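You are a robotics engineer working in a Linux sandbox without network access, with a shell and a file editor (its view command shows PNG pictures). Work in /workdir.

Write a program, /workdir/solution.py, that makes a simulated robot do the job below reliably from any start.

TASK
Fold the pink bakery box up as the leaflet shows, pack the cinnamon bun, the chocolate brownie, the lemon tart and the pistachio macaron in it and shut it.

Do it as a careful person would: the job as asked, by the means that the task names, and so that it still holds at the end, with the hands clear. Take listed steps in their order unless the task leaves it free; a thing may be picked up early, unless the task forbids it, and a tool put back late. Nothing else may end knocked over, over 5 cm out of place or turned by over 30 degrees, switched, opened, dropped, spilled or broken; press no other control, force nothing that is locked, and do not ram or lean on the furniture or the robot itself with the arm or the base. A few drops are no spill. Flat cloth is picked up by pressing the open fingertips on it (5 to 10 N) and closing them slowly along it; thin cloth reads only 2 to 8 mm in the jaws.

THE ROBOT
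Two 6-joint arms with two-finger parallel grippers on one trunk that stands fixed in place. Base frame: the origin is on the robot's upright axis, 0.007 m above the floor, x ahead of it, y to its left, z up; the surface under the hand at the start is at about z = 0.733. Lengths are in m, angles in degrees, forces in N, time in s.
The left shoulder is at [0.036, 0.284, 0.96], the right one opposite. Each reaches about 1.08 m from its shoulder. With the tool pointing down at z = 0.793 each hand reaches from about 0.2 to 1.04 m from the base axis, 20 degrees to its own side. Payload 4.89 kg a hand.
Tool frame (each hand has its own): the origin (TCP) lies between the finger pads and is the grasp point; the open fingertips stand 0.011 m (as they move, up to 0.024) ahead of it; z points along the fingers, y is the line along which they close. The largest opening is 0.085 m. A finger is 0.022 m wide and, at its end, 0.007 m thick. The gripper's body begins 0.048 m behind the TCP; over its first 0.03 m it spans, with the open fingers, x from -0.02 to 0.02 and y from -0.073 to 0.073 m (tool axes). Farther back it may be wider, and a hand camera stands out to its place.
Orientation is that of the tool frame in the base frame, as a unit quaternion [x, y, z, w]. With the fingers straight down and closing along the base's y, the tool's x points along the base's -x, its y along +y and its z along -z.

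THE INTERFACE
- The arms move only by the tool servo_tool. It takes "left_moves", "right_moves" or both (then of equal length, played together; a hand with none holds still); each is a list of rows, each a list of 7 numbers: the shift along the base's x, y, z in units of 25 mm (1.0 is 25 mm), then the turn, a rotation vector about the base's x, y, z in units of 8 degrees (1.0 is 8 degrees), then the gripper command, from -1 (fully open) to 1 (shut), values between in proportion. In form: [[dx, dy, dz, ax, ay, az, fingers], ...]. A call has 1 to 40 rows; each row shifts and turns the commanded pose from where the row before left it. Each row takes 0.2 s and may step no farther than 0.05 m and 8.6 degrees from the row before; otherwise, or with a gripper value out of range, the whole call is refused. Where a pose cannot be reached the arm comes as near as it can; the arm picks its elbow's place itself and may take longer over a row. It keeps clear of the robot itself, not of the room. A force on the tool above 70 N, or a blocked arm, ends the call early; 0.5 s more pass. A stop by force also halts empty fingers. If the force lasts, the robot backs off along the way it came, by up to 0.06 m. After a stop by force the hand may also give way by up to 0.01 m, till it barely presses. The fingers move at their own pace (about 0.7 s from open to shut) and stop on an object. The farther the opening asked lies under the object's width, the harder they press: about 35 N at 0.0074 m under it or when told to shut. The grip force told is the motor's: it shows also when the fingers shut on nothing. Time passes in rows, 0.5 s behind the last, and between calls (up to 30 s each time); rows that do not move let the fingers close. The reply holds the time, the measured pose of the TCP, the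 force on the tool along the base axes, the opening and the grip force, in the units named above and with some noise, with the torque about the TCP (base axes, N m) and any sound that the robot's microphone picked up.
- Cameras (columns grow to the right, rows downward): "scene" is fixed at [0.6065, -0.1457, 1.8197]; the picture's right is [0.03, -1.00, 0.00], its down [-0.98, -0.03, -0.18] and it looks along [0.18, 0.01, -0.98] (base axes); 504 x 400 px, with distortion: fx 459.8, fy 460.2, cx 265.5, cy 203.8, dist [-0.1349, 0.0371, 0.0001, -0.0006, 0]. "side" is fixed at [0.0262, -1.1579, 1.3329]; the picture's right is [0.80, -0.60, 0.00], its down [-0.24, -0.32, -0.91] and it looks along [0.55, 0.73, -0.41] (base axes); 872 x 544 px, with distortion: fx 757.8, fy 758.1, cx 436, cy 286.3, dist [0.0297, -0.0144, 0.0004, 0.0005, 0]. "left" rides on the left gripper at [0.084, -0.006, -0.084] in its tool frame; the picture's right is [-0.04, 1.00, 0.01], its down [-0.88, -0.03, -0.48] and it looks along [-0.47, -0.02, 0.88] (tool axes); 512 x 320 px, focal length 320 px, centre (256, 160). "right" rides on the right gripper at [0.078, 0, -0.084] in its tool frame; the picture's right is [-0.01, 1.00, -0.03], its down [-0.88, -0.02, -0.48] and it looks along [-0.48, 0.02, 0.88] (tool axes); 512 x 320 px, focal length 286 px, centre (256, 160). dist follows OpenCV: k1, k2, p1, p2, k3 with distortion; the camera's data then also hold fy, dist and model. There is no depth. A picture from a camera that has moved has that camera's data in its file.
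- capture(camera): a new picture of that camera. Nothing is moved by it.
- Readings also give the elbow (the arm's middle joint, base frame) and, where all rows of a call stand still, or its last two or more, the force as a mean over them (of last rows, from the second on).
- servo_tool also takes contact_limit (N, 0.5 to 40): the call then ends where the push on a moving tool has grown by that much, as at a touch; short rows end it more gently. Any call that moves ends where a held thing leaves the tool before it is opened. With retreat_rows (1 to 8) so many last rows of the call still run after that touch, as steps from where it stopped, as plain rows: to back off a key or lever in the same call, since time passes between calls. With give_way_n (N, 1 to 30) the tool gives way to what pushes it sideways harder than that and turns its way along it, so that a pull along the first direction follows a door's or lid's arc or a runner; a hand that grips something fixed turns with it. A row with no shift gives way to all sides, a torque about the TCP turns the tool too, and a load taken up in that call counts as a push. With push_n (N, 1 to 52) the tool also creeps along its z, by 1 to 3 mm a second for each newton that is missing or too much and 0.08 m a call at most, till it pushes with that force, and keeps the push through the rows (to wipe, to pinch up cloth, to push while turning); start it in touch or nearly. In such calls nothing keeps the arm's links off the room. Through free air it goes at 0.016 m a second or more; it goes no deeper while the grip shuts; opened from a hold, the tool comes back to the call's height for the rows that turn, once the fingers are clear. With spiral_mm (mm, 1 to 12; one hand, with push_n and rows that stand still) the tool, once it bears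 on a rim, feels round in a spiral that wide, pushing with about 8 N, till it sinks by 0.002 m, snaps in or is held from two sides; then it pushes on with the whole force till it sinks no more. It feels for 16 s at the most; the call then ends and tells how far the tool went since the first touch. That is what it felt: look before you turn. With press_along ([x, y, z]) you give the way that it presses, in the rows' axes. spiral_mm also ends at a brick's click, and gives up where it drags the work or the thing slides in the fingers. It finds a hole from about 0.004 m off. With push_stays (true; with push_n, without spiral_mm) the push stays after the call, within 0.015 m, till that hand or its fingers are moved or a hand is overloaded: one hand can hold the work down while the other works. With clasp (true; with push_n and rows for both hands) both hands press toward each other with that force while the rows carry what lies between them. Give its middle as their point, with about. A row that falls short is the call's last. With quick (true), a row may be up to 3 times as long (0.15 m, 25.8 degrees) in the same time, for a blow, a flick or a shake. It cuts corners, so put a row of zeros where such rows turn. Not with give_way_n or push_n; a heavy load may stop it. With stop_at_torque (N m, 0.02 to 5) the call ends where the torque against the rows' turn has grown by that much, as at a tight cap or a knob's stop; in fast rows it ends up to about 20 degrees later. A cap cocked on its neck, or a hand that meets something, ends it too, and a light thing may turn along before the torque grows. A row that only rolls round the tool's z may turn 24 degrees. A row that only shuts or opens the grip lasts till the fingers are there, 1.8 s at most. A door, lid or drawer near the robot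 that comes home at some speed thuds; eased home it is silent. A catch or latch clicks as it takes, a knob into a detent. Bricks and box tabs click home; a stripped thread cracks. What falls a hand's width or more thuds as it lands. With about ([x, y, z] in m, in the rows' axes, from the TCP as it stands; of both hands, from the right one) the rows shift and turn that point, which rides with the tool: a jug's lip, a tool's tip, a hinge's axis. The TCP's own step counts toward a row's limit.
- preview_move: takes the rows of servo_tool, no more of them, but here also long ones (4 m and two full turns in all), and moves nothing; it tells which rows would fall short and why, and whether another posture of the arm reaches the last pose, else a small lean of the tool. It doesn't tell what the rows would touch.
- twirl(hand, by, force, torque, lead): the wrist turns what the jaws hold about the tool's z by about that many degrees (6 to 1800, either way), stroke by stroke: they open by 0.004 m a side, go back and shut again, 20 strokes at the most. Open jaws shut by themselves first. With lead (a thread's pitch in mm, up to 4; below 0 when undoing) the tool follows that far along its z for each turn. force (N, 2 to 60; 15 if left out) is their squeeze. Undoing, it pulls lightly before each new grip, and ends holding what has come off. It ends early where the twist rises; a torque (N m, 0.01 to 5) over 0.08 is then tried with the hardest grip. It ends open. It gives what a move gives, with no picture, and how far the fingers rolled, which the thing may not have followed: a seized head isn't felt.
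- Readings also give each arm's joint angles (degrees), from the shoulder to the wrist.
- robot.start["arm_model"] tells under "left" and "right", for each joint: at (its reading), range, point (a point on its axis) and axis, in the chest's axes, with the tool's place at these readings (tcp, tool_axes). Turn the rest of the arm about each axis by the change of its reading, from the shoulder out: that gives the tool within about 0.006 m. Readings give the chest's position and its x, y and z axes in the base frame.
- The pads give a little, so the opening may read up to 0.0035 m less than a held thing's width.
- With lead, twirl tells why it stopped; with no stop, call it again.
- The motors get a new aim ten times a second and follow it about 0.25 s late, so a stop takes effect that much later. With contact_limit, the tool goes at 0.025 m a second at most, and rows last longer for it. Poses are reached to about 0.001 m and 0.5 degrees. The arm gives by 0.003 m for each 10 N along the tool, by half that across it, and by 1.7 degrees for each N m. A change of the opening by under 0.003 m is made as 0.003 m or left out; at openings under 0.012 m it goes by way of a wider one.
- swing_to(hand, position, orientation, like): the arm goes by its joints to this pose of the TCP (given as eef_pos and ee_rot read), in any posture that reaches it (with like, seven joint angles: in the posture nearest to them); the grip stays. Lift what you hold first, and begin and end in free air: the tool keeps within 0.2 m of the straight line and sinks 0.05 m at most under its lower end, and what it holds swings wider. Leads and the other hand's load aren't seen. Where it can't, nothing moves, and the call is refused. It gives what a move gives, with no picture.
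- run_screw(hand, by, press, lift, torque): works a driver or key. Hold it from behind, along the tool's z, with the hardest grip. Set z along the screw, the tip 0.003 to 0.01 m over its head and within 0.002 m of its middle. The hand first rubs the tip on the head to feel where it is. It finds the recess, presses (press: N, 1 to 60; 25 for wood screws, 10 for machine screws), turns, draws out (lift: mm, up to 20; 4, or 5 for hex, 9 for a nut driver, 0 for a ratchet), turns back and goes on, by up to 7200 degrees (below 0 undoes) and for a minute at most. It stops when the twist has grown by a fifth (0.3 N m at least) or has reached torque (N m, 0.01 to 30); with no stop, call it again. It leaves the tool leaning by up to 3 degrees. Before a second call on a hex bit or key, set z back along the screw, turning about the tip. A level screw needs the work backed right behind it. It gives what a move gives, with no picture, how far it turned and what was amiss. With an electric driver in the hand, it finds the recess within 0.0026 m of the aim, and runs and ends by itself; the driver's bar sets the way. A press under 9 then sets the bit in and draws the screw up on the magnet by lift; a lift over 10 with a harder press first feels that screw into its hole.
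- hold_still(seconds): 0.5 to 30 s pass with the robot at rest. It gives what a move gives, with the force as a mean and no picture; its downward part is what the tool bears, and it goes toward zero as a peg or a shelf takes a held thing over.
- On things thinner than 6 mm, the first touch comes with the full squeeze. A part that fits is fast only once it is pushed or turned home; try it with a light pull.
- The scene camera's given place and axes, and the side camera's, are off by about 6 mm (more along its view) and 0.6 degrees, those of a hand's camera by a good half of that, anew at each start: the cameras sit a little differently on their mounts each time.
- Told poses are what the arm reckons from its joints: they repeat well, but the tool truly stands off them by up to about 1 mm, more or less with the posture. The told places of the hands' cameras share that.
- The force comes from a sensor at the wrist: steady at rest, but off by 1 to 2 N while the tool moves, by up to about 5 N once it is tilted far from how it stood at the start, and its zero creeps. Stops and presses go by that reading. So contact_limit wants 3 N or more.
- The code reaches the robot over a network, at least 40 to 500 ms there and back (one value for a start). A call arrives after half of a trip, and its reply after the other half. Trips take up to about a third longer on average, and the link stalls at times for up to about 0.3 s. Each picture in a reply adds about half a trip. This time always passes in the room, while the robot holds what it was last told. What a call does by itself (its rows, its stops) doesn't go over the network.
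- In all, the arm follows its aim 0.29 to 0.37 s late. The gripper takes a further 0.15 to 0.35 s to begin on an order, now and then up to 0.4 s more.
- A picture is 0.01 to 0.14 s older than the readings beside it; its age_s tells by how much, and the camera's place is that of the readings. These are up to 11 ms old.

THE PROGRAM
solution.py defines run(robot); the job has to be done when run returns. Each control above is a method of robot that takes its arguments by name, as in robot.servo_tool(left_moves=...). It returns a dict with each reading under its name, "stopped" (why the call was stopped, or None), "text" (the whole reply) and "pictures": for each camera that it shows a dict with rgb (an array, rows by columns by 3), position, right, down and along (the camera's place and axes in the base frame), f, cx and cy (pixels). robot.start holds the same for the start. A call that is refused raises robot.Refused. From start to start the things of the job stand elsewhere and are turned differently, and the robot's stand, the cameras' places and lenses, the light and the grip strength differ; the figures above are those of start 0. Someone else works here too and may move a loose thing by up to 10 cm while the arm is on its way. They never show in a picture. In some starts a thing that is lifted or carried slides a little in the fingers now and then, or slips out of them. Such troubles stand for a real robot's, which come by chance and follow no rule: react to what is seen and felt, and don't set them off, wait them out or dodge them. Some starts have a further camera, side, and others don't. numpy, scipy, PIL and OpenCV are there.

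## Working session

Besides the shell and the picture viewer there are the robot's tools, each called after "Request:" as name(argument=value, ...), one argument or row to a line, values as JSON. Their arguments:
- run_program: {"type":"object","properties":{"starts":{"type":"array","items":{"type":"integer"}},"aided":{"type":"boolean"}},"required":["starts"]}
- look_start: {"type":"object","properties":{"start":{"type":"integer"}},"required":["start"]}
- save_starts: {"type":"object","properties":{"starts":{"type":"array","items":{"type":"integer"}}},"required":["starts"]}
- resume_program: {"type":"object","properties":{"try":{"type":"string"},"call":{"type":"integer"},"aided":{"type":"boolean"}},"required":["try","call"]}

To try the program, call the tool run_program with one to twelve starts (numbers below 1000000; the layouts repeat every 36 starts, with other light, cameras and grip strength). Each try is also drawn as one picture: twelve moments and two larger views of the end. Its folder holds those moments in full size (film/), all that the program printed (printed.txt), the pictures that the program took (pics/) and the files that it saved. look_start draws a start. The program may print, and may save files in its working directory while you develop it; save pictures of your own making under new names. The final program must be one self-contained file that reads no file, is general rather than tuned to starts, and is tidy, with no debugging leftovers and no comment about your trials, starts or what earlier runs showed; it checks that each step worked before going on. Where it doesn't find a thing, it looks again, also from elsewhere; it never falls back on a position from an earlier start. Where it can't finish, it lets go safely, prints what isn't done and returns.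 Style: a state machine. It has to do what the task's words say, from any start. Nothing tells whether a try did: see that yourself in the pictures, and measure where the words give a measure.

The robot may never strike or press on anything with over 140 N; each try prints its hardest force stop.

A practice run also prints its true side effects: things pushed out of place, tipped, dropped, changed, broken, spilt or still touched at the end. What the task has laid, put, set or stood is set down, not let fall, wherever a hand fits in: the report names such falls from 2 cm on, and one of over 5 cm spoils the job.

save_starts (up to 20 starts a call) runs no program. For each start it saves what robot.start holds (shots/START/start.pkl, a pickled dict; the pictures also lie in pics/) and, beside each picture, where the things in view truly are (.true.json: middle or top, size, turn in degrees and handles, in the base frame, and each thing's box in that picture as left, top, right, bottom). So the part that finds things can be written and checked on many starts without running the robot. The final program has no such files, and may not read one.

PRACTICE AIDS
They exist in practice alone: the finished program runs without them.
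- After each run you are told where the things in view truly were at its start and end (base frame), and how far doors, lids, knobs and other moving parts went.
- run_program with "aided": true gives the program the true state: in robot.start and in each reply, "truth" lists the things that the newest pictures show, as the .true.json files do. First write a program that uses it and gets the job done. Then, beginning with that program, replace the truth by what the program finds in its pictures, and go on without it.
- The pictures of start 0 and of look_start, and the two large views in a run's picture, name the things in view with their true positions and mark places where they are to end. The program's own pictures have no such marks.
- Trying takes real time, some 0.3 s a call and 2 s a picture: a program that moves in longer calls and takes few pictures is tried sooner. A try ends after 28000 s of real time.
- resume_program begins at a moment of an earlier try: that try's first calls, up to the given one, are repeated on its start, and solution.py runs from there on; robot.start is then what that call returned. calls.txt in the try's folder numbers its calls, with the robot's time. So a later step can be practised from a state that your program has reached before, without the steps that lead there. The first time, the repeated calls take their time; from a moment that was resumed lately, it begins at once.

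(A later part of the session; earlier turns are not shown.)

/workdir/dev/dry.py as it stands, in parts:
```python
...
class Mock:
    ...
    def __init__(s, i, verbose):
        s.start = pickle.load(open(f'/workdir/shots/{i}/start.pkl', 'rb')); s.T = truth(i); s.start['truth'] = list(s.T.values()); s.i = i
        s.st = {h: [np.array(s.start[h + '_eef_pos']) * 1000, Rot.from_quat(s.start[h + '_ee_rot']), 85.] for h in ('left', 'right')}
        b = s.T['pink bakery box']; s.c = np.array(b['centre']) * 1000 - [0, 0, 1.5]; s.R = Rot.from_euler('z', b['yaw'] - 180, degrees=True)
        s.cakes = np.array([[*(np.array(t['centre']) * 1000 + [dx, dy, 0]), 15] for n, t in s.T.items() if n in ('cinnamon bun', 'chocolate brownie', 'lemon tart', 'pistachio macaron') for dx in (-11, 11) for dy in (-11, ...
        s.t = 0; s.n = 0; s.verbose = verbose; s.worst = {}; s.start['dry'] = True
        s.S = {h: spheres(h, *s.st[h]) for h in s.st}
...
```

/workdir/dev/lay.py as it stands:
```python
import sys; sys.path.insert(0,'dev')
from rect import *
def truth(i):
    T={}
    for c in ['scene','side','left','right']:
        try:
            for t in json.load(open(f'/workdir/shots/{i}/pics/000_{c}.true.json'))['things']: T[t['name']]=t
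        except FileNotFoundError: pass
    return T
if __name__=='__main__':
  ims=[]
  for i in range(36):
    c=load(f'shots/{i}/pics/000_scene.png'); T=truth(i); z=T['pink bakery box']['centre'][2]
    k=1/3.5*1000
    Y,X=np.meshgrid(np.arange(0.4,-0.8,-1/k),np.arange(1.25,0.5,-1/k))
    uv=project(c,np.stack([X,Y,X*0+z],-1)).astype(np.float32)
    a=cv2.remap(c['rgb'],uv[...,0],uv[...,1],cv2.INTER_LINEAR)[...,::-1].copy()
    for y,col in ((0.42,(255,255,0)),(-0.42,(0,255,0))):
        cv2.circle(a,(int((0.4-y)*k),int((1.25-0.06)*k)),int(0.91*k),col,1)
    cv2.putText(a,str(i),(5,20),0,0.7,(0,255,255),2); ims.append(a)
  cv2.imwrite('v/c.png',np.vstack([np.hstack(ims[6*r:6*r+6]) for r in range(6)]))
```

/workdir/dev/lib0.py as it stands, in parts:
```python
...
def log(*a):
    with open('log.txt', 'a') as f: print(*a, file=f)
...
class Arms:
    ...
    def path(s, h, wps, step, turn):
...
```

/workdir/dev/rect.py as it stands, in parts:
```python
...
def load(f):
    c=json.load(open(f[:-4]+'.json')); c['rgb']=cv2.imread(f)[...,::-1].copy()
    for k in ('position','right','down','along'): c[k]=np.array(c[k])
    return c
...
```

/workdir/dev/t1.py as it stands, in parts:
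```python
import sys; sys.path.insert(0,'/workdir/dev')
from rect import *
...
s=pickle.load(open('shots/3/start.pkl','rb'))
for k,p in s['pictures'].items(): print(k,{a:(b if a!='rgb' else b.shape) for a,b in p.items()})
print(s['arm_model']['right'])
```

View /workdir/v/c.png

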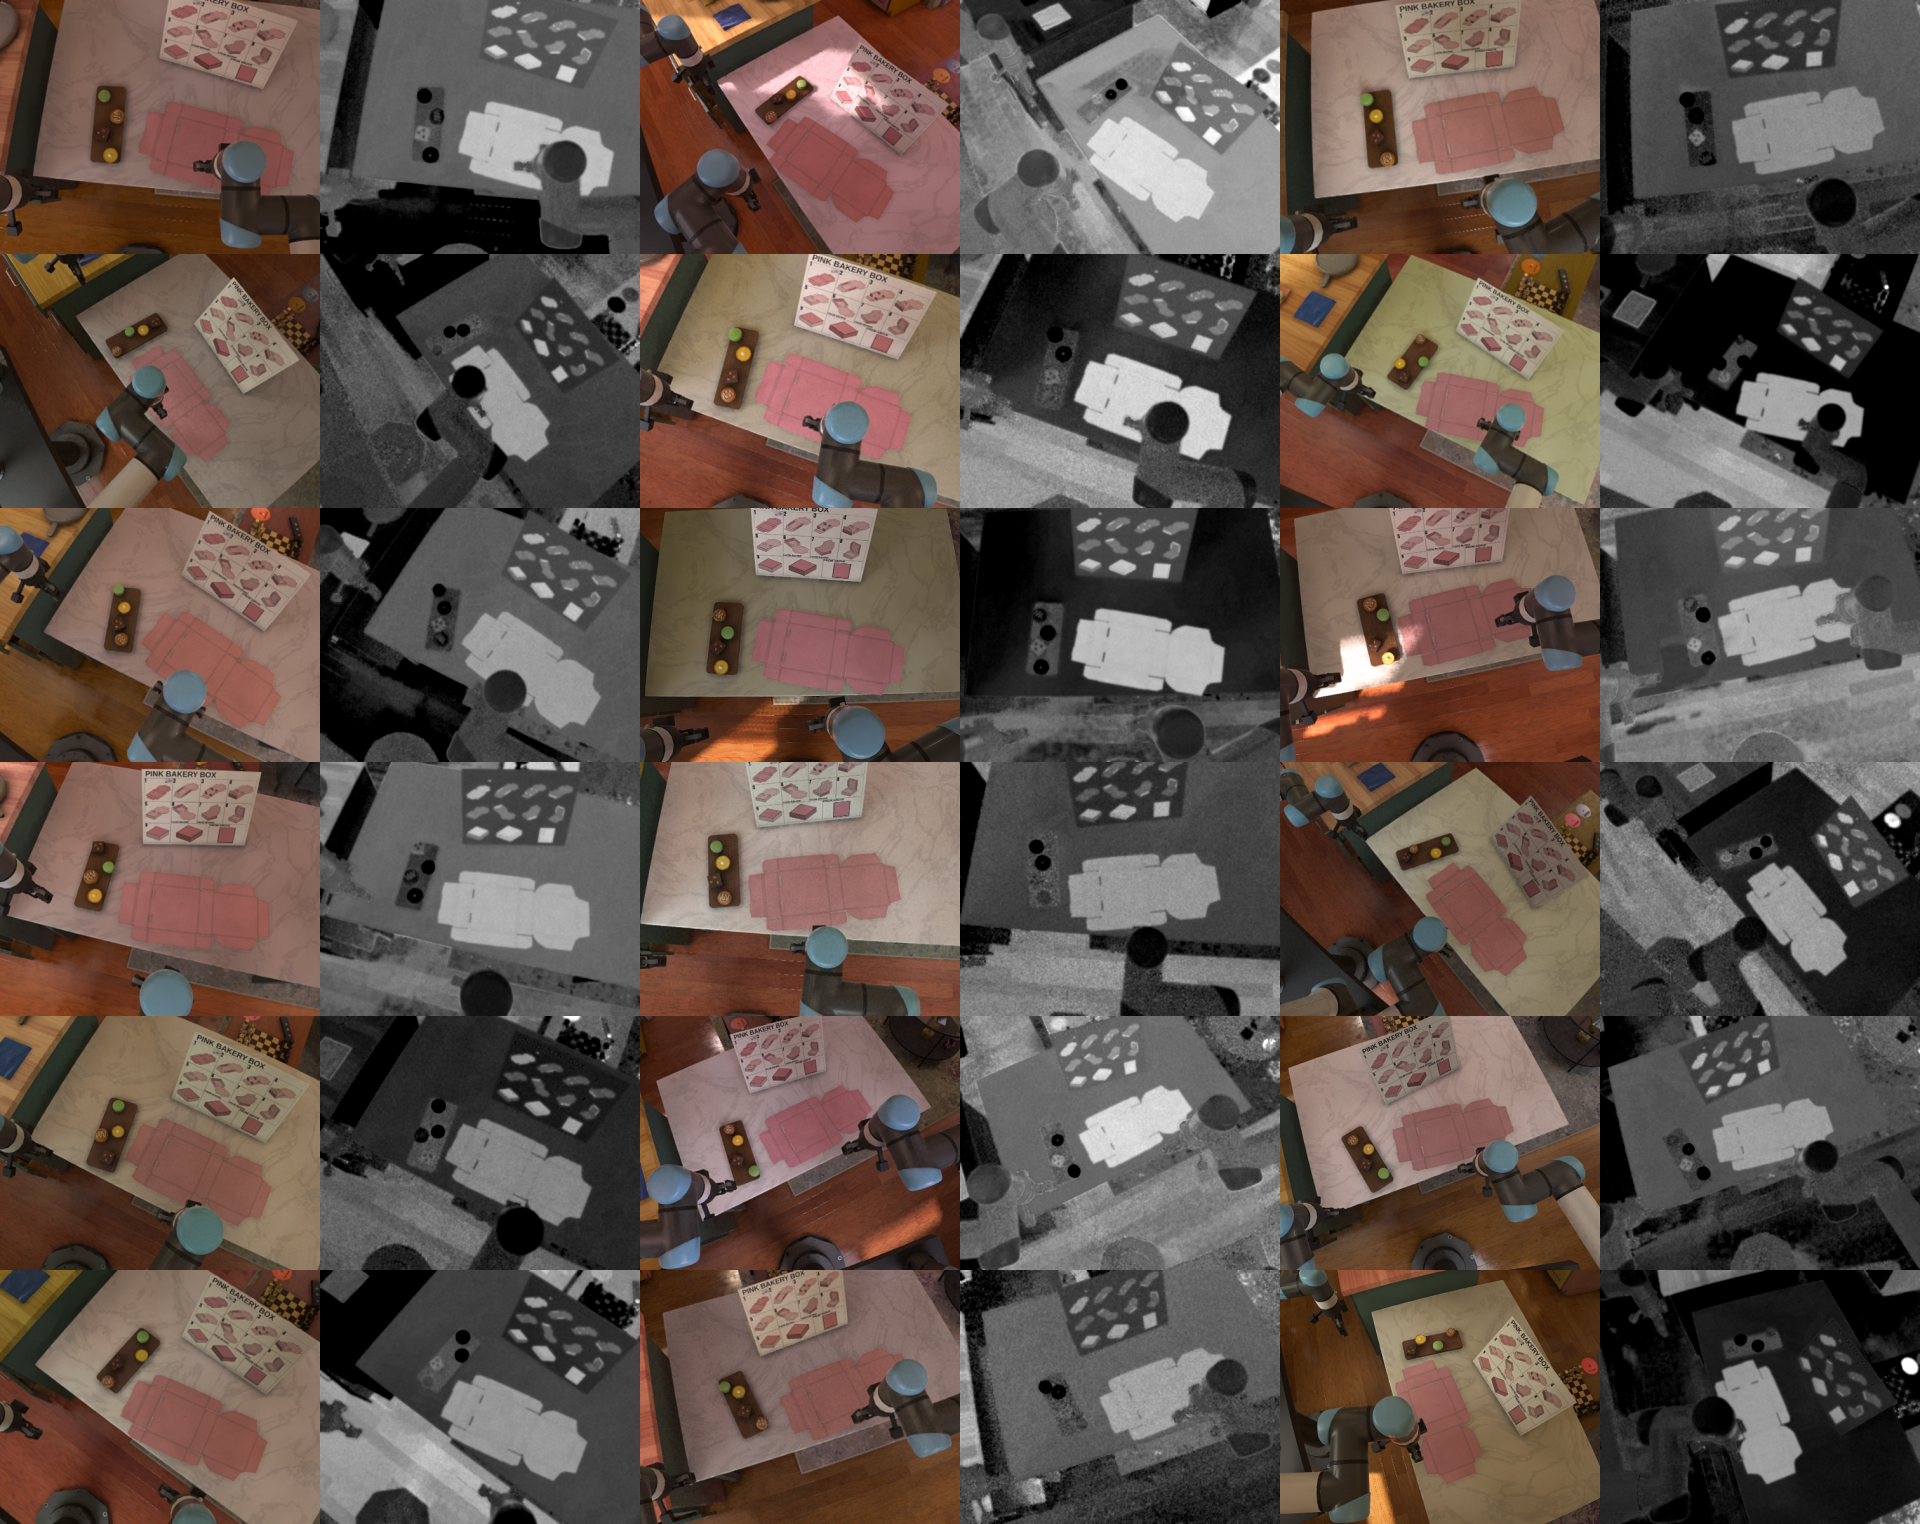

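```bash
cd /workdir; python3 dev/rect.py
```

```text
(no output)
```

View /workdir/v/a.png

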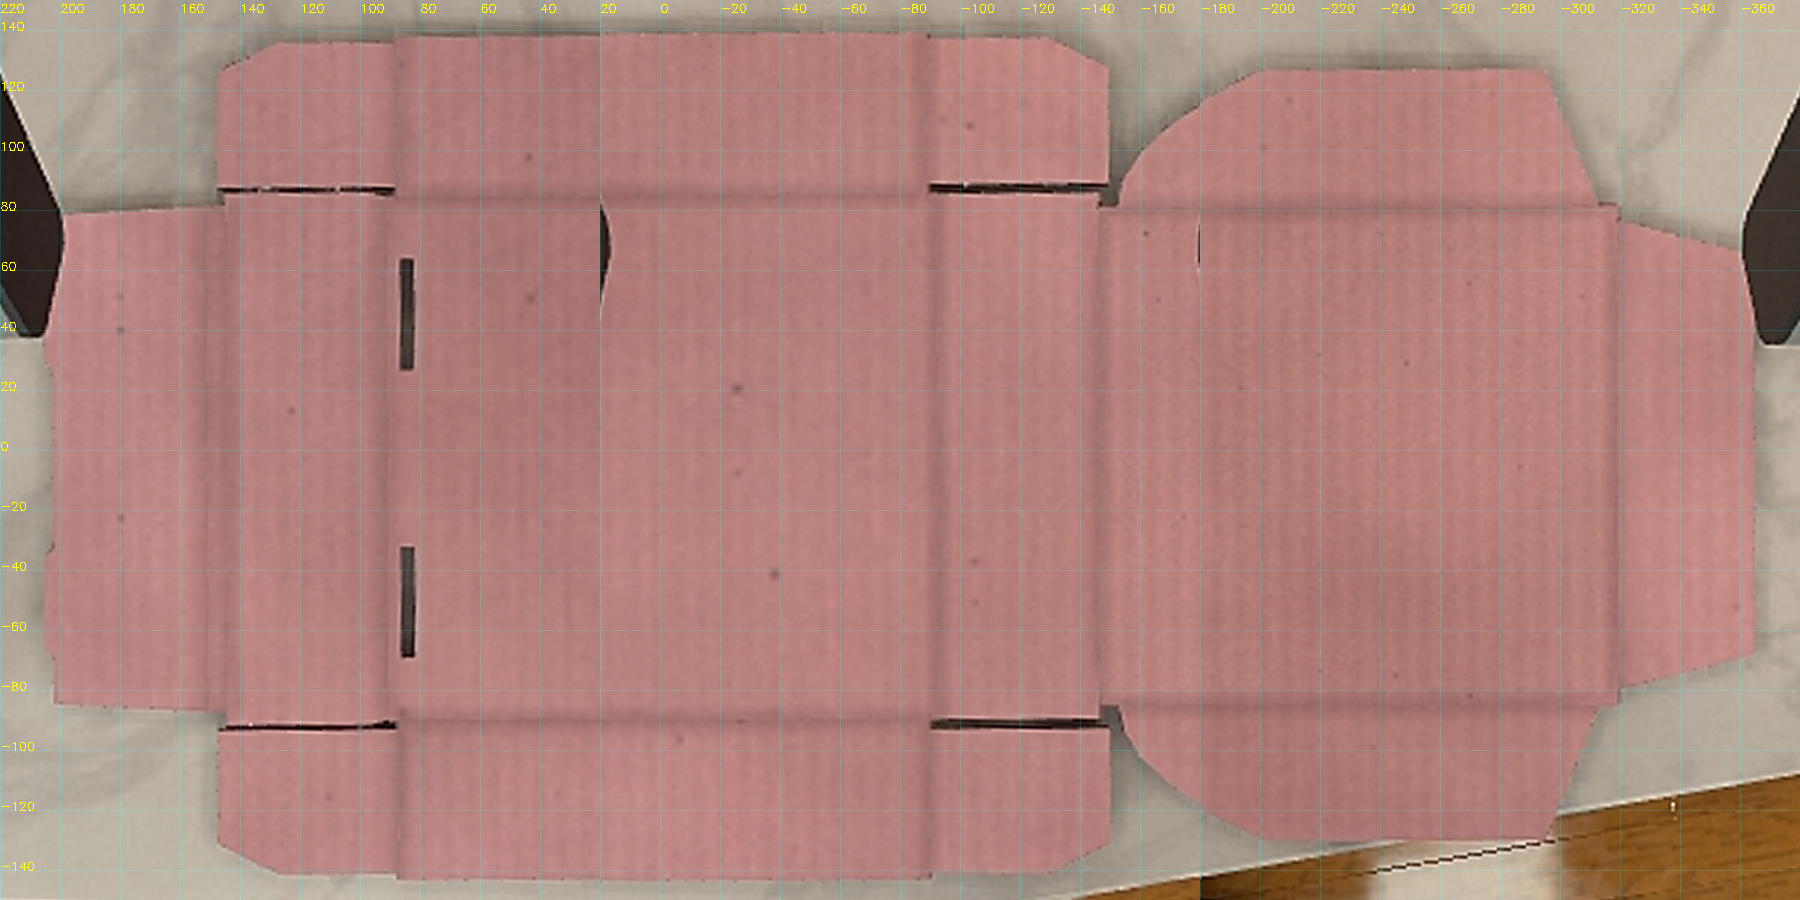

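```bash
mkdir -p /workdir/src; cd /workdir/src; cat > a_geo.py <<'E'
"""Folds the pink bakery box, packs the four pastries in it and shuts it.

Lengths are in mm and angles in degrees. Work is planned in the box's frame: its
origin lies on the table under the middle of the base, u points to the far side
wall, v to the front wall (the robot's left) and w up.
"""
from collections import namedtuple

import cv2
import numpy as np
from scipy.ndimage import map_coordinates
from scipy.optimize import least_squares
from scipy.spatial.transform import Rotation

HANDS = ('left', 'right')
U, V, W = np.eye(3)
NEAR, FAR = -1, 1
BACK, FRONT = -1, 1


class Failed(Exception):
    """A step has not worked."""


# ---------------------------------------------------------------- geometry

def sin(angle):
    return np.sin(np.radians(angle))


def cos(angle):
    return np.cos(np.radians(angle))


def bearing(x, y):
    return np.degrees(np.arctan2(y, x))


def turn(axis, angle):
    return Rotation.from_rotvec(np.multiply(axis, angle), degrees=True)


def arc(first, second, angle):
    """The direction that lies at this angle from the first axis toward the second."""
    return cos(angle) * first + sin(angle) * second


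class Frame:
    """A level frame, placed in the robot's base frame."""

    def __init__(self, origin=(0, 0, 0), yaw=0.0):
        self.origin, self.yaw, self.rotation = np.array(origin, float), yaw, turn(W, yaw)

    def to_base(self, points):
        return self.rotation.apply(points) + self.origin

    def from_base(self, points):
        return self.rotation.apply(points - self.origin, inverse=True)

    def moved(self, u=0.0, v=0.0, w=0.0, yaw=0.0):
        return Frame(self.to_base([u, v, w]), self.yaw + yaw)


CARD = 3.0
Panel = namedtuple('Panel', 'parent hinge axis corners')


def cut_blank():
    """The panels of the flat blank, each with the hinge that joins it to its parent."""
    panels = {}

    def add(name, parent, hinge, outward, corners):
        panels[name] = Panel(parent, hinge * outward + CARD / 2 * W, np.cross(outward, W),
                             np.array([(u, v, CARD / 2) for u, v in corners]))

    def strip(name, parent, v0, v1, u0, u1):
        add(name, parent, abs(v0), np.sign(v1) * V, [(-u0, v0), (u0, v0), (u1, v1), (-u1, v1)])

    strip('base', None, -91.5, 91.5, 86.5, 86.5)
    strip('front', 'base', 91.5, 144.6, 88, 88)
    strip('top', 'front', 144.6, 151.6, 84.5, 84.5)
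    strip('inner', 'top', 151.6, 202, 84.5, 81.5)
    strip('back', 'base', -91.5, -144.6, 88, 88)
    strip('lid', 'back', -144.6, -318, 83.5, 83.5)
    strip('flap', 'lid', -318, -365, 78, 66.5)
    side = [(86.5, -88.2), (140.2, -88.2), (140.2, 88.2), (86.5, 88.2)]
    ear = [(90, 88.2), (138.8, 88.2), (138.8, 128), (129, 148.2), (90, 148.2)]
    wing = [(82, 152.5), (100, 160), (110, 171), (128, 201), (128, 295), (82, 313)]
    for s in (NEAR, FAR):
        add(('side', s), 'base', 86.5, s * U, [(s * u, v) for u, v in side])
        add(('wing', s), 'lid', 82, s * U, [(s * u, -v) for u, v in wing])
        for end in (BACK, FRONT):
            add(('ear', s, end), ('side', s), 88.2, end * V, [(s * u, end * v) for u, v in ear])
    return panels


PANELS = cut_blank()


def folded(angles):
    """The corners and the normal of each panel when the hinges stand at these angles."""
    placed, shape = {None: (Rotation.identity(), np.zeros(3))}, {}
    for name, panel in PANELS.items():
        outer, shift = placed[panel.parent]
        rotation = outer * turn(panel.axis, angles.get(name, 0))
        placed[name] = rotation, shift + outer.apply(panel.hinge) - rotation.apply(panel.hinge)
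        shape[name] = rotation.apply(panel.corners) + placed[name][1], rotation.apply(W)
    return shape


E
cat > b_see.py <<'E'
# ------------------------------------------------------------------ seeing

class View:
    """A picture and the place of its camera, put right by the error of the camera's mount."""

    def __init__(self, camera, picture, mounts):
        self.camera, self.picture, self.mounts = camera, picture, mounts
        self.position = 1000 * np.array(picture['position'])
        self.axes = np.array([picture[name] for name in ('right', 'down', 'along')])
        self.colour = np.log(cv2.GaussianBlur(np.float32(picture['rgb']), (0, 0), 0.7) + 12)
        self.pink = self.colour @ np.float32([1, -2, 1])

    def project(self, points):
        """Pixel places of points of the base frame."""
        mount, lens = self.mounts[self.camera], self.picture
        seen = turn(mount[3:], 1).apply((points - self.position) @ self.axes.T + mount[:3])
        x, y = np.clip(seen[:, :2] / np.maximum(seen[:, 2:], 1), -5, 5).T
        k1, k2, p1, p2, k3 = lens.get('dist', np.zeros(5))
        r = x * x + y * y
        gain = 1 + r * (k1 + r * (k2 + r * k3))
        x, y = (x * gain + 2 * p1 * x * y + p2 * (r + 2 * x * x),
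                y * gain + 2 * p2 * x * y + p1 * (r + 2 * y * y))
        return np.c_[lens['f'] * x + lens['cx'], lens.get('fy', lens['f']) * y + lens['cy']]

    def plan(self, frame, us, vs, w=0.0):
        """The colours of a level plane, by u and v; zero where the picture ends."""
        grid = np.stack(np.meshgrid(us, vs, [w], indexing='ij'), -1).reshape(-1, 3)
        pixels = np.float32(self.project(frame.to_base(grid))).reshape(len(us), len(vs), 2)
        return cv2.remap(self.colour, pixels, None, cv2.INTER_LINEAR)

    def outline(self, frame, angles):
        """Points on the box's outline in this view: place, pixel, outward normal and panel."""
        eye, (rows, columns) = frame.from_base(self.position), self.pink.shape
        cover, samples = np.zeros((rows, columns), np.uint8), []
        for index, (corners, normal) in enumerate(folded(angles).values()):
            face = corners + normal * CARD / 2 * np.sign((eye - corners[0]) @ normal)
            drawn = self.project(frame.to_base(face))
            cv2.fillPoly(cover, [np.int32(np.round(drawn))], 1)
            sense = np.sign(cv2.contourArea(np.float32(drawn), True))
            for i in range(len(face)):
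                dx, dy = drawn[i] - drawn[i - 1]
                length = np.hypot(dx, dy)
                for point in np.linspace(face[i - 1], face[i], min(int(length / 4), 40) + 1)[1:-1]:
                    samples.append((*point, sense * dy / length, -sense * dx / length, index))
        samples = np.reshape(samples, (-1, 6))
        pixels, normals = self.project(frame.to_base(samples[:, :3])), samples[:, 3:5]
        keep = np.all((pixels > 6) & (pixels < (columns - 7, rows - 7)), axis=1)
        keep &= ~along(cover, pixels, normals, np.arange(2, 9), order=0).any(axis=1)
        return samples[keep, :3], pixels[keep], normals[keep], samples[keep, 5]

    def edges(self, frame, angles, search):
        """The points of the outline near which the pink ends, with the pixels where it does."""
        points, pixels, normals, _ = self.outline(frame, angles)
        offsets = np.arange(-search, search + 0.1, 0.25)
        steps = sum(sign * along(self.pink, pixels, normals, offsets - sign * d)
                    for sign in (1, -1) for d in (0.75, 1.75)) / 2
        best = steps.argmax(axis=1)
        found = (steps.max(axis=1) > 0.07) & (best > 0) & (best < len(offsets) - 1)
        return points[found], (pixels + offsets[best, None] * normals)[found], normals[found]


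def along(image, pixels, normals, offsets, order=1):
    """An image's values at these offsets along each pixel's normal."""
    places = pixels[:, None] + normals[:, None] * np.reshape(offsets, (1, -1, 1))
    return map_coordinates(image, [places[..., 1], places[..., 0]], order=order, mode='nearest')


def fit_box(views, frame, angles, searches=(8, 4, 2), height=0.01, calibrate=False):
    """Lays the box's outline on the pictures; returns its frame and the share that matches.

    height is the doubt about the table's height. With calibrate, the blank also
    serves as a target from which the errors of the cameras' mounts are found.
    """
    mounts = views[0].mounts
    cameras = sorted({view.camera for view in views}) if calibrate else []
    doubts = np.ravel([[6] * 3 + [0.6] * 3 if c == 'scene' else [3] * 3 + [0.3] * 3 for c in cameras])

    def misses(x, matches):
        mounts.update(zip(cameras, x[4:].reshape(-1, 6).copy()))
        trial = frame.moved(*x[:4])
        return np.concatenate([np.sum((view.project(trial.to_base(points)) - pixels) * normals, axis=1)
                               for view, (points, pixels, normals) in zip(views, matches)])

    def costs(x, matches, scale):
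        miss = misses(x, matches)
        return np.r_[miss / np.hypot(1, miss / scale), x / np.r_[100, 100, height, 30, doubts]]

    for search in searches:
        matches = [view.edges(frame, angles, search) for view in views]
        start = np.concatenate([np.zeros(4)] + [mounts[c] for c in cameras])
        x = least_squares(costs, start, args=(matches, search / 2), max_nfev=25).x
        close = np.sum(abs(misses(x, matches)) < 1.5)
        frame = frame.moved(*x[:4])
    return frame, close / max(sum(len(view.outline(frame, angles)[0]) for view in views), 50)


def search_blank(view, table):
    """Finds the flat blank anywhere on the table, by its outline."""
    cell = 5.0
    us, vs = np.arange(100, 1500, cell), np.arange(-1100, 1100, cell)
    pink = cv2.GaussianBlur(view.plan(Frame(), us, vs, table) @ np.float32([1, -2, 1]), (0, 0), 1.2)
    slope = np.dstack(np.gradient(pink))
    slope /= np.linalg.norm(slope, axis=2, keepdims=True) + 0.03
    half, found = 80, []
    for yaw in range(-60, 61, 3):
        shape = np.zeros((2 * half + 1, 2 * half + 1), np.float32)
        for panel in PANELS.values():
            corners = turn(W, yaw).apply(panel.corners)[:, 1::-1] / cell + half
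            cv2.fillPoly(shape, [np.int32(np.round(corners))], 1)
        pattern = np.dstack(np.gradient(cv2.GaussianBlur(shape, (0, 0), 0.8)))
        _, score, _, (j, i) = cv2.minMaxLoc(cv2.matchTemplate(slope, pattern, cv2.TM_CCORR))
        found.append((score, us[i + half], vs[j + half], yaw))
    _, x, y, yaw = max(found)
    return Frame((x, y, table), yaw)


def find_table_edge(view, box):
    """A frame on the table's near edge, with u pointing over the table."""
    vs = np.arange(-420, 380, 4.0)
    around = np.concatenate([view.plan(box, [-147, 147, 153], np.arange(-140, 140, 4.0)).reshape(-1, 3),
                             view.plan(box, [-125, -105, 105, 125], [170, 185, 200, -340, -355]).reshape(-1, 3)])
    us, found = np.arange(-400, -90, 2.0), []
    for yaw in range(-45, 46):
        differs = view.plan(box.moved(yaw=yaw), us, vs) - np.median(around, axis=0)
        shade = differs.mean(axis=2)
        tint = np.linalg.norm(differs - shade[..., None], axis=2)
        table = np.exp(-(shade / 0.5) ** 2 - (tint / 0.12) ** 2).mean(axis=1)
        steps = table[6:] - table[:-6]
        found.append((steps.max(), us[3 + steps.argmax()], yaw))
    score, u, yaw = max(found)
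    return box.moved(yaw=yaw).moved(u), score


E
cd ..; cat src/a_geo.py src/b_see.py > dev/vis.py; cat > dev/t2.py <<'E'
import sys,pickle,time; sys.path.insert(0,'/workdir/dev')
from vis import *
from lay import truth
np.set_printoptions(precision=0,suppress=True)
ims=[]; E={}
for i in range(36):
    s=pickle.load(open(f'shots/{i}/start.pkl','rb')); T=truth(i); b=T['pink bakery box']
    M={c:np.zeros(6) for c in ('scene','left','right')}
    t0=time.process_time(); v=View('scene',s['pictures']['scene'],M)
    f=search_blank(v,735); f,sh=fit_box([v],f,{},height=15); e,sc=find_table_edge(v,f)
    tr=Frame(np.array(b['centre'])*1000-[0,0,1.5],b['yaw']%360-180)
    E[i]=(e.from_base(f.origin)[0],f.yaw-e.yaw)
    print(i,tr.origin,tr.yaw,'err',f.origin-tr.origin,round(f.yaw-tr.yaw,1),round(sh,2),'edge',round(E[i][0]),round(E[i][1]),round(float(sc),2),round(time.process_time()-t0,1))
    a=np.clip(np.exp(v.plan(e,np.arange(560,-100,-3.),np.arange(450,-510,-3.)))-12,0,255).astype(np.uint8)[...,::-1].copy(); a[187,::4]=(0,255,255); cv2.putText(a,str(i),(5,20),0,0.7,(0,255,255),2); ims.append(a)
cv2.imwrite('v/c.png',np.vstack([np.hstack(ims[6*r:6*r+6]) for r in range(6)])); pickle.dump(E,open('dev/edges.pkl','wb'))
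E
python3 dev/t2.py
```

```text
0 [ 749. -244.  732.] -13.0 err [-2. -1. 12.] -0.1 0.88 edge 168 -11 0.49 0.7
1 [ 771. -294.  738.] -2.0 err [ -0.  -0. -13.] 0.8 1.0 edge 196 0 0.96 0.7
2 [ 803. -132.  730.] 23.0 err [-1.  3.  9.] 0.3 1.0 edge 174 18 0.76 0.7
3 [ 796. -278.  740.] 3.0 err [19. -1.  0.] 0.3 1.0 edge 230 3 0.48 0.7
4 [ 781. -158.  730.] 2.0 err [-7.  0.  1.] 0.3 0.96 edge 174 4 0.61 0.7
5 [ 773. -283.  748.] -10.0 err [ 11.   7. -18.] -0.5 0.87 edge 184 -6 0.57 0.6
6 [753. -85. 748.] 1.0 err [16.  9.  4.] 0.9 0.83 edge 168 -2 0.41 0.7
7 [ 768. -240.  738.] -2.0 err [ -3. -11. -16.] -0.3 0.77 edge 194 3 0.72 0.6
8 [ 777. -174.  746.] -4.0 err [-3. 11. -5.] -0.2 0.93 edge 184 -1 0.36 0.7
9 [ 853. -330.  732.] 1.0 err [10.  8. -3.] -0.9 0.9 edge 170 4 0.54 0.7
10 [ 766. -240.  748.] 8.0 err [-6. -1. -4.] 0.3 0.94 edge 164 15 0.39 0.6
11 [ 793. -158.  748.] 6.0 err [ 0. -2.  0.] -0.7 0.86 edge 184 0 0.4 0.6
12 [ 810. -258.  736.] -5.0 err [1. 0. 5.] 0.1 0.84 edge 184 -10 0.51 0.7
13 [800.  -3. 740.] 16.0 err [-2. -2. -5.] 0.4 1.0 edge 184 1 0.34 0.6
14 [ 773. -161.  730.] -21.0 err [-4.  6. -1.] 0.4 0.99 edge 190 -8 0.46 0.6
15 [ 759. -264.  734.] -7.0 err [ 1. -7. -4.] 0.2 0.9 edge 176 -4 0.57 0.7
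16 [ 797. -192.  740.] 0.0 err [ 3. 12.  3.] 0.3 0.89 edge 182 3 0.54 0.7
17 [ 758. -191.  730.] -7.0 err [17. 15. -4.] 0.7 0.87 edge 190 -6 0.4 0.7
18 [833. -83. 732.] 16.0 err [ 0.  2. 12.] -0.1 1.0 edge 174 6 0.64 0.7
19 [ 804. -229.  738.] -1.0 err [ 3. -5. -1.] 0.3 0.93 edge 174 -7 0.41 0.7
20 [ 791. -335.  748.] 4.0 err [10. 12. -1.] -0.2 0.98 edge 168 9 0.59 0.7
21 [ 806. -193.  740.] -18.0 err [-3.  8. -2.] -0.3 0.8 edge 178 -20 0.42 0.7
22 [ 732. -444.  744.] -17.0 err [ 4. -1. -6.] 0.1 1.0 edge 184 -3 0.43 0.6
23 [ 826. -356.  734.] -13.0 err [ 12. -14. -13.] -0.0 0.95 edge 186 -7 0.41 0.7
24 [ 782. -394.  734.] -9.0 err [ -2.   1. -16.] -0.3 0.95 edge 188 1 0.58 0.7
25 [ 840. -230.  740.] 2.0 err [  5.  19. -19.] -0.4 0.99 edge 188 -7 0.75 0.7
26 [ 797. -155.  740.] 11.0 err [  4.  10. -11.] 0.1 0.98 edge 266 1 0.37 0.7
27 [ 760. -316.  746.] -9.0 err [ 8.  9. -1.] -0.1 1.0 edge 180 -6 0.46 0.7
28 [792.  -9. 746.] 9.0 err [ 2. 13. -3.] -1.0 0.91 edge 176 -7 0.45 0.7
29 [ 775. -118.  742.] 7.0 err [-2. 16. -0.] -0.6 1.0 edge 178 -1 0.72 0.7
30 [ 826. -162.  748.] 10.0 err [-1. 16. -4.] 0.1 0.99 edge 166 11 0.75 0.6
31 [ 835. -160.  750.] 6.0 err [ 3.  7. -4.] -0.2 0.91 edge 202 -2 0.37 0.7
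32 [ 804. -297.  746.] 2.0 err [10.  7. -4.] -0.8 0.73 edge 252 5 0.48 0.7
33 [ 825. -148.  740.] 8.0 err [ 8.  9. 10.] 0.4 1.0 edge 186 -3 0.77 0.7
34 [ 778. -298.  734.] -5.0 err [  3.  19. -12.] 0.1 0.85 edge 168 2 0.52 0.7
35 [ 837. -173.  746.] 0.0 err [-0. -5. -2.] -0.3 1.0 edge 194 1 0.75 0.7
```

View /workdir/v/c.png

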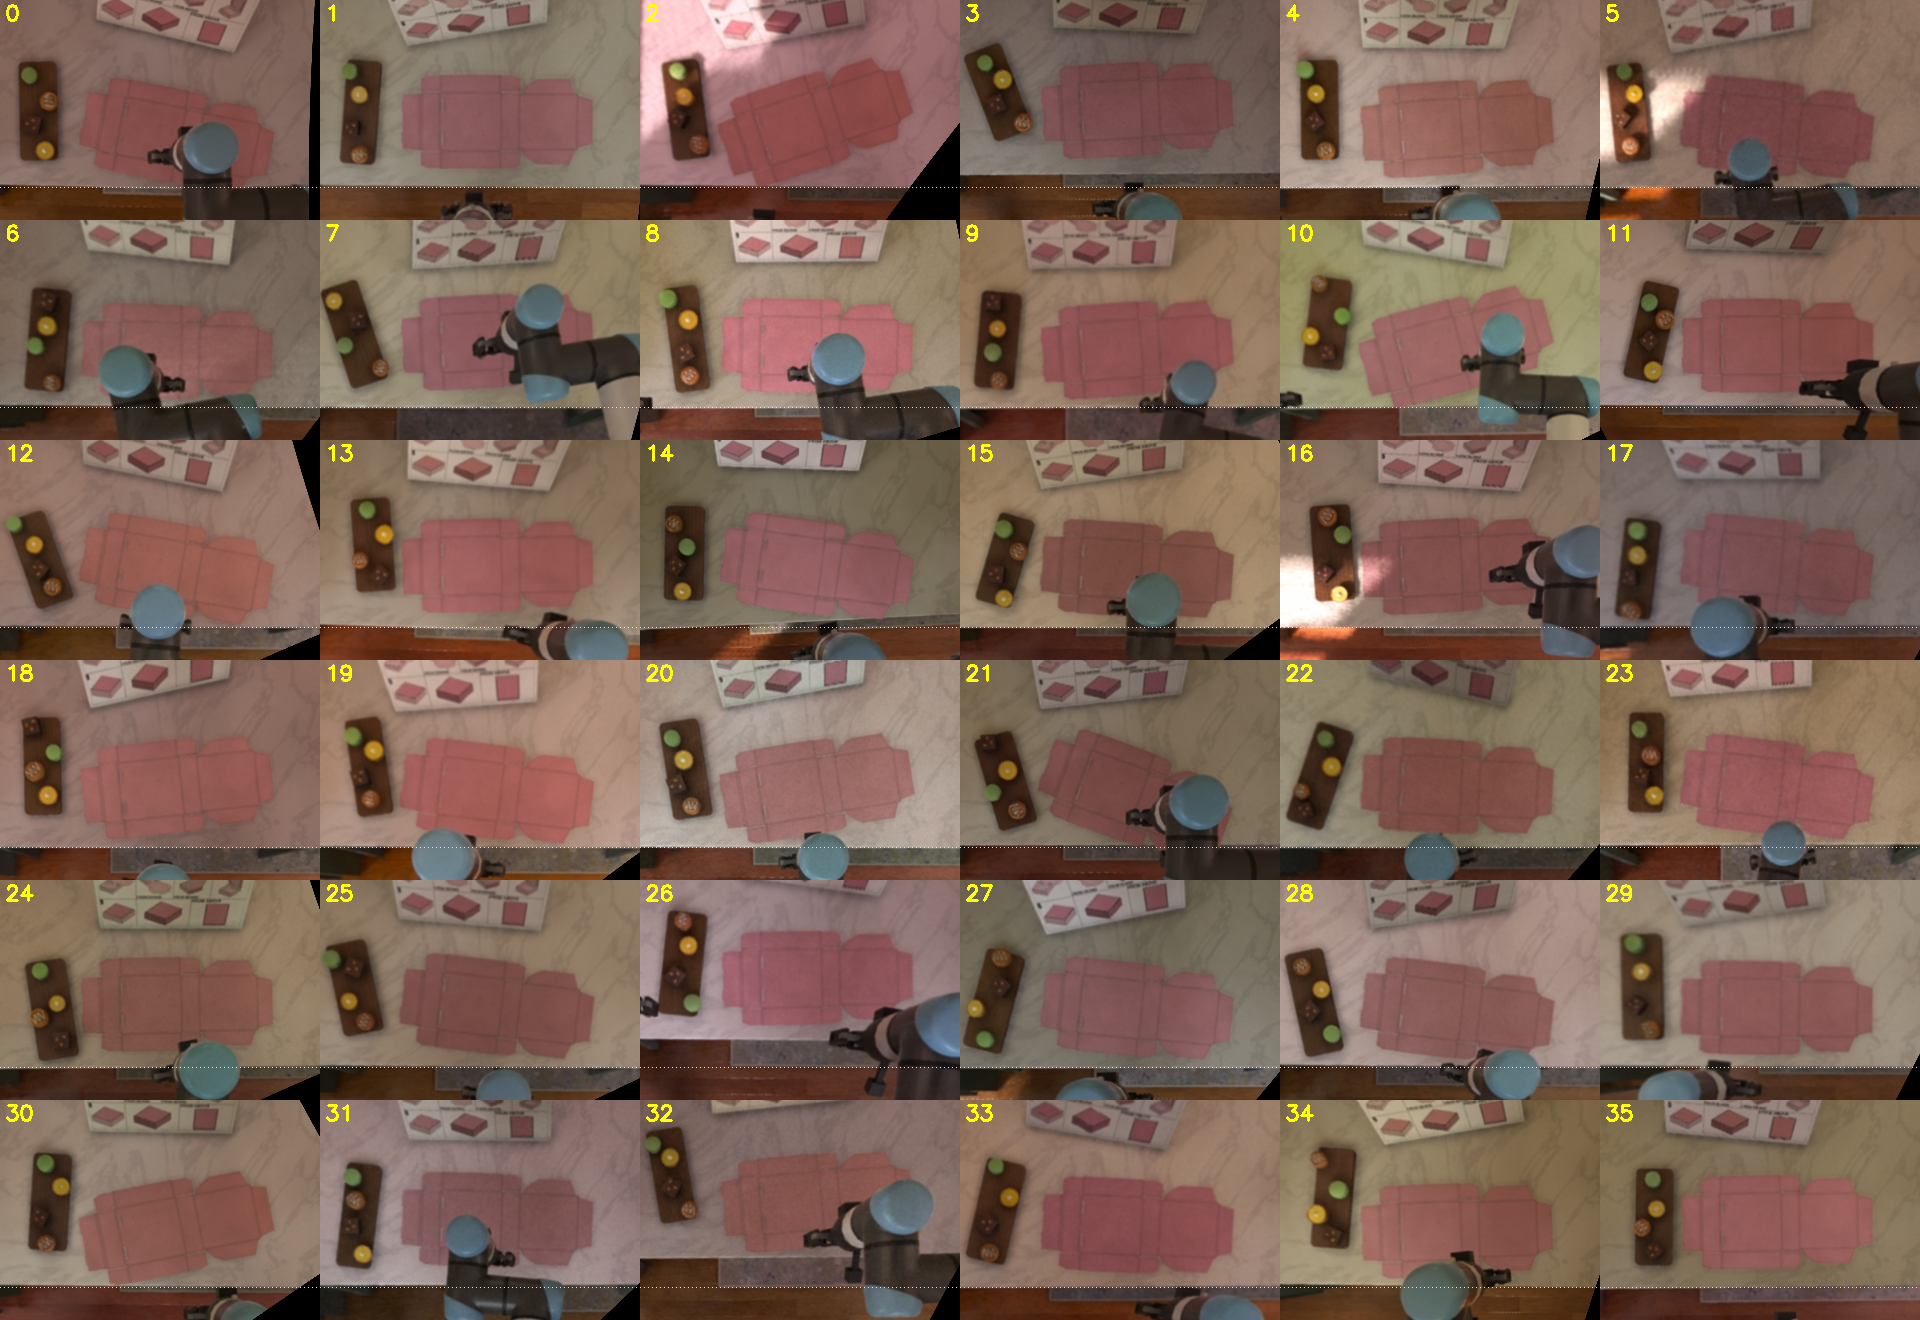

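```bash
cd /workdir/runs; f(){ sed 's/  */ /g; s/-0,/0,/g; s/-0)/0)/g' $1/log.txt | grep -v cap; }; f 022_start0 | awk 'NR<=24 || (NR>=41 && NR<=104)'; echo; f 023_start0; echo; f 026_start0; cat 026_start0/calls.txt | tail -3
```

```text
#1 3s L(-15,150,200) F(0,-1,0) g0/28 R(-80,-60,200) F(1,0,0) g85/0 [0,0,2 0 0] 
#2 6s L(3,72,11) F(1,-1,1) g0/28 
#3 8s L(3,72,5) F(-5,1,40) g0/24 
#4 11s R(-81,45,17) F(1,0,-1) g85/0 
#5 13s R(-82,46,11) F(1,0,0) g85/1 STOP 
#6 14s R(-106,44,15) F(2,1,0) g85/0 
#7 16s R(-101,44,8) F(0,1,3) g85/0 
#8 18s R(-97,45,8) F(0,0,0) g85/1 STOP 
#9 19s R(-97,45,7) F(-8,-3,4) g86/0 
#10 20s R(-97,45,7) F(-11,-2,3) g86/0 
 edge 52.9 48.6 5.0
#11 22s R(-93,45,24) F(-10,-3,-2) g86/1 RS19
#12 23s R(-106,45,23) F(2,0,0) g85/0 RS3
#13 25s R(-101,45,7) F(-1,0,3) g85/0 
#14 27s R(-97,45,8) F(0,0,2) g85/1 STOP 
#15 28s R(-97,45,7) F(-8,-1,4) g86/1 
#16 29s R(-97,45,7) F(-8,-1,4) g86/1 
#17 31s R(-96,45,7) F(-11,-2,5) g86/0 
 edge 52.8 47.6 5.0
#18 33s R(-83,45,41) F(-8,-1,2) g86/0 RS44
#19 34s R(-106,45,38) F(2,0,-1) g85/0 RS17
#20 38s R(-45,-5,49) F(-3,0,2) g85/1 RS90
#21 40s R(-15,-5,38) F(-3,1,2) g85/1 [1,0,2 0 0] RS135
#22 71s [1,-1,2 0 0] RBE-1 RFE-1
#37 95s R(83,45,42) F(7,1,-1) g85/1 LS45
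#38 96s R(105,45,38) F(1,1,0) g85/0 LS18
#39 101s R(45,-5,48) F(6,0,-1) g85/0 LS92
#40 102s R(16,-6,39) F(8,0,1) g86/1 LS135
#41 133s [0,0,2 0 0] LFE-1 LBE-1
#42 135s R(69,-5,92) F(2,0,-1) g85/0 LS80
#43 137s R(126,-119,19) F(0,0,1) g0/28 
#44 140s R(69,-128,19) F(1,-1,0) g0/28 LBE44 LS91
#45 141s R(50,-101,18) F(1,-1,0) g0/28 LBE89 LS89
#46 145s R(62,-55,18) F(-1,0,0) g0/28 LBE156 LS74
#47 147s R(57,-118,89) F(0,0,-1) g0/28 LBE85
#48 150s R(-128,-119,17) F(1,0,1) g0/29 
#49 152s R(-70,-129,18) F(-2,0,0) g0/28 RBE42 RS92
#50 153s R(-50,-102,17) F(0,-1,0) g0/28 [0,-1,2 0 0] RBE89 RS89
#51 156s R(-63,-56,17) F(1,0,0) g0/28 RBE158 RS74
#52 158s R(-58,-118,89) F(0,0,0) g0/29 RBE87
#53 160s L(1,72,92) F(1,-1,0) g0/28 [0,0,2 0 0] 
resync [ 0.4 0.5 -19.3]
#54 164s L(-61,185,11) F(0,-2,1) g0/28 
#55 166s L(-61,185,5) F(-5,1,31) g0/25 
#56 170s R(128,120,18) F(0,0,1) g0/28 
#57 172s R(70,129,18) F(1,1,0) g0/27 LFE42 LS91
#58 174s R(50,102,18) F(1,1,0) g0/28 LFE88 LS90
#59 178s R(63,57,18) F(-1,1,0) g0/28 LFE157 LS74
#60 180s R(58,119,89) F(0,0,-1) g0/29 LFE86
#61 182s R(125,0,41) F(0,0,1) g0/28 
#62 185s R(99,0,41) F(1,0,0) g0/28 STOP [-1,0,2 0 0] LS91
#63 187s R(120,1,95) F(0,0,0) g0/29 LS81
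#64 190s R(0,-48,10) F(1,1,0) g0/28 
#65 192s R(1,-48,6) F(-5,-1,35) g0/25 
#66 194s L(-62,185,100) F(0,-1,0) g0/29 
resync [ -0.8 0.2 -11. ]
#67 197s L(-127,120,18) F(0,-1,1) g0/28 
#68 198s L(-69,130,18) F(-1,0,1) g0/28 RFE42 RS81
#69 200s L(-49,102,18) F(-1,0,1) g0/28 RFE86 RS83
#70 203s L(-62,57,18) F(1,0,1) g0/28 RFE158 RS77
#71 205s L(-57,119,89) F(0,0,1) g0/28 RFE86
#72 207s L(-125,70,41) F(0,-1,1) g0/28 
#73 210s L(-97,70,41) F(-1,-1,1) g0/28 STOP [-1,-1,2 0 0] RS92
#74 212s L(-120,70,94) F(0,-1,1) g0/29 RS81
#75 215s L(1,144,16) F(0,-1,0) g85/0 
#76 217s L(1,144,9) F(0,-2,2) g85/0 STOP 
#77 218s L(0,167,14) F(0,-1,1) g85/0 
#78 220s L(-1,163,6) F(0,0,2) g85/0 
#79 222s L(-1,160,6) F(-1,0,2) g85/0 STOP [0,-1,2 0 0] 
#80 223s L(0,160,6) F(-2,6,4) g86/0 
#81 224s L(0,160,6) F(-3,9,3) g86/0 
 edge 110.7 106.9 3.3
#82 226s L(0,152,39) F(-2,8,2) g86/0 FW7 IW10 WT11
#83 228s L(0,138,65) F(-1,5,2) g86/1 FW18 IW14 WT18
#84 230s L(0,167,53) F(0,0,1) g85/0 FW2 IW-1 WT2
#85 232s L(1,163,6) F(-1,1,4) g85/0 
#86 233s L(1,159,6) F(1,1,2) g85/1 STOP 
#87 234s L(1,159,6) F(2,6,4) g86/1 
#88 236s L(1,159,6) F(2,7,4) g86/0 
#89 237s L(1,159,6) F(1,9,4) g86/0 
 edge 110.2 105.8 3.3
#90 240s L(0,127,76) F(1,2,1) g85/0 FW29 IW12 WT18
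#91 242s L(-1,106,93) F(-1,2,1) g85/0 FW46 IW10 WT16
#92 243s L(0,167,84) F(0,-1,0) g85/0 FW19 IW0 WT5
#93 247s L(0,67,97) F(1,2,1) g85/0 FW73 IW6 WT11
#94 249s L(-1,161,62) F(0,-1,0) g85/0 FW33 IW1 WT6
#95 253s L(-1,222,47) F(0,0,1) g0/27 
#96 255s L(-1,106,98) F(0,1,1) g0/27 FW82 IW5 LFE88 RFE88 WT10

#95 252s R(-2,-48,100) F(1,0,-1) g0/28 [0,-1,2 0 0] FW33 IW1 LBE85 LFE86 LS81 RBE87 RFE86 RS81 WT6
resync [ 0.1 0.3 -10.9]
#96 254s R(-1,-92,62) F(1,1,0) g80/0 
#98 256s R(-1,-91,55) F(0,1,0) g72/0 
#99 258s R(0,-92,50) F(0,1,4) g61/0 LS85 RS85
#100 259s R(0,-92,46) F(1,0,4) g62/0 LS89 RS89
#101 260s R(0,-92,42) F(0,1,9) g64/2 LBE84 LFE88 LS92 RFE88 RS92
#103 265s L(0,222,47) F(0,0,0) g0/28 
#104 267s L(-1,106,104) F(0,1,0) g0/28 [-1,-1,6 0 3] BW3 FW80 IW4 LFE89 RFE89 WT10
#105 269s L(0,77,99) F(2,3,2) g0/28 FW90 IW11 WT18
#106 270s L(0,57,84) F(0,3,2) g0/28 [-1,-1,4 0 1] BW1 WT48
#107 272s L(0,47,60) F(-1,2,5) g0/25 [-1,-1,2 0 0] BW0 IW23 WT68
#108 273s L(-1,49,43) F(0,0,6) g0/28 IW48 WT70
#109 274s L(-1,57,32) F(-1,-3,5) g0/28 FW89 IW64 WT79
#110 275s L(0,60,30) F(1,-5,5) g0/28 FW88 WT86
#112 284s RBE86 WT87
#113 287s L(-1,90,125) F(0,0,0) g0/28 FW50 IW36 WT50
#114 290s L(-1,103,37) F(0,-1,1) g85/0 
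#115 292s L(-1,57,65) F(1,1,2) g85/1 FW89
#116 294s L(-1,70,56) F(1,-2,1) g54/0 [-1,-5,2 0 0] FW84 LBE87 RBE89
#118 296s L(-1,69,48) F(0,0,2) g50/0 IW41 WT62
#119 297s L(-1,69,41) F(0,0,3) g50/1 IW47 WT68
#120 298s L(-1,71,34) F(0,-1,4) g43/1 IW52 WT74
#121 300s L(-1,73,28) F(-2,-2,5) g38/1 FW86 IW71 WT68
#122 302s L(-1,78,21) F(-1,-3,3) g30/1 [-1,-4,2 0 0] FW88 IW82 WT72
#123 304s L(-1,83,18) F(0,-3,3) g21/1 [0,-3,2 0 0] FW89 IW90 LBE86 RBE88 WT77
#124 305s L(-1,87,17) F(-1,-4,3) g14/17 [-1,0,2 0 0] IW102 LBE83 RBE85 WT72
#125 307s L(-1,88,17) F(-2,2,3) g9/15 FW90 IW110 WT70
#127 310s L(-1,88,17) F(-1,-1,0) g30/0 IW109
#128 311s L(-2,88,100) F(0,0,0) g30/0 FW67 IW67 WT50

#127 309s R(-1,-92,108) F(1,0,0) g61/0 [-1,-1,2 0 0] FW90 IW110 LBE83 LFE90 LS92 RBE85 RFE90 RS92 WT70
#128 313s R(64,94,64) F(2,1,0) g0/24 
#129 314s R(64,94,64) F(0,0,7) g0/25 
#130 315s R(64,94,64) F(-2,0,15) g0/25 
#131 316s R(64,94,64) F(-3,-2,21) g0/25 
#132 317s R(64,94,64) F(-5,-3,28) g0/24 IW109 WT71
#133 318s R(65,93,62) F(-6,-5,33) g0/25 [0,-1,2 0 0] IW99 WT81
 TEXT ['heard: click, click']
#134 321s R(45,25,46) F(2,0,0) g0/28 
#136 323s L(-1,87,16) F(-1,0,0) g75/0 
#137 325s 
#138 326s L(-1,87,100) F(-1,0,0) g75/0 
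137 324.7 s hold_still
138 326.1 s servo_tool
139 326.2 s capture
```

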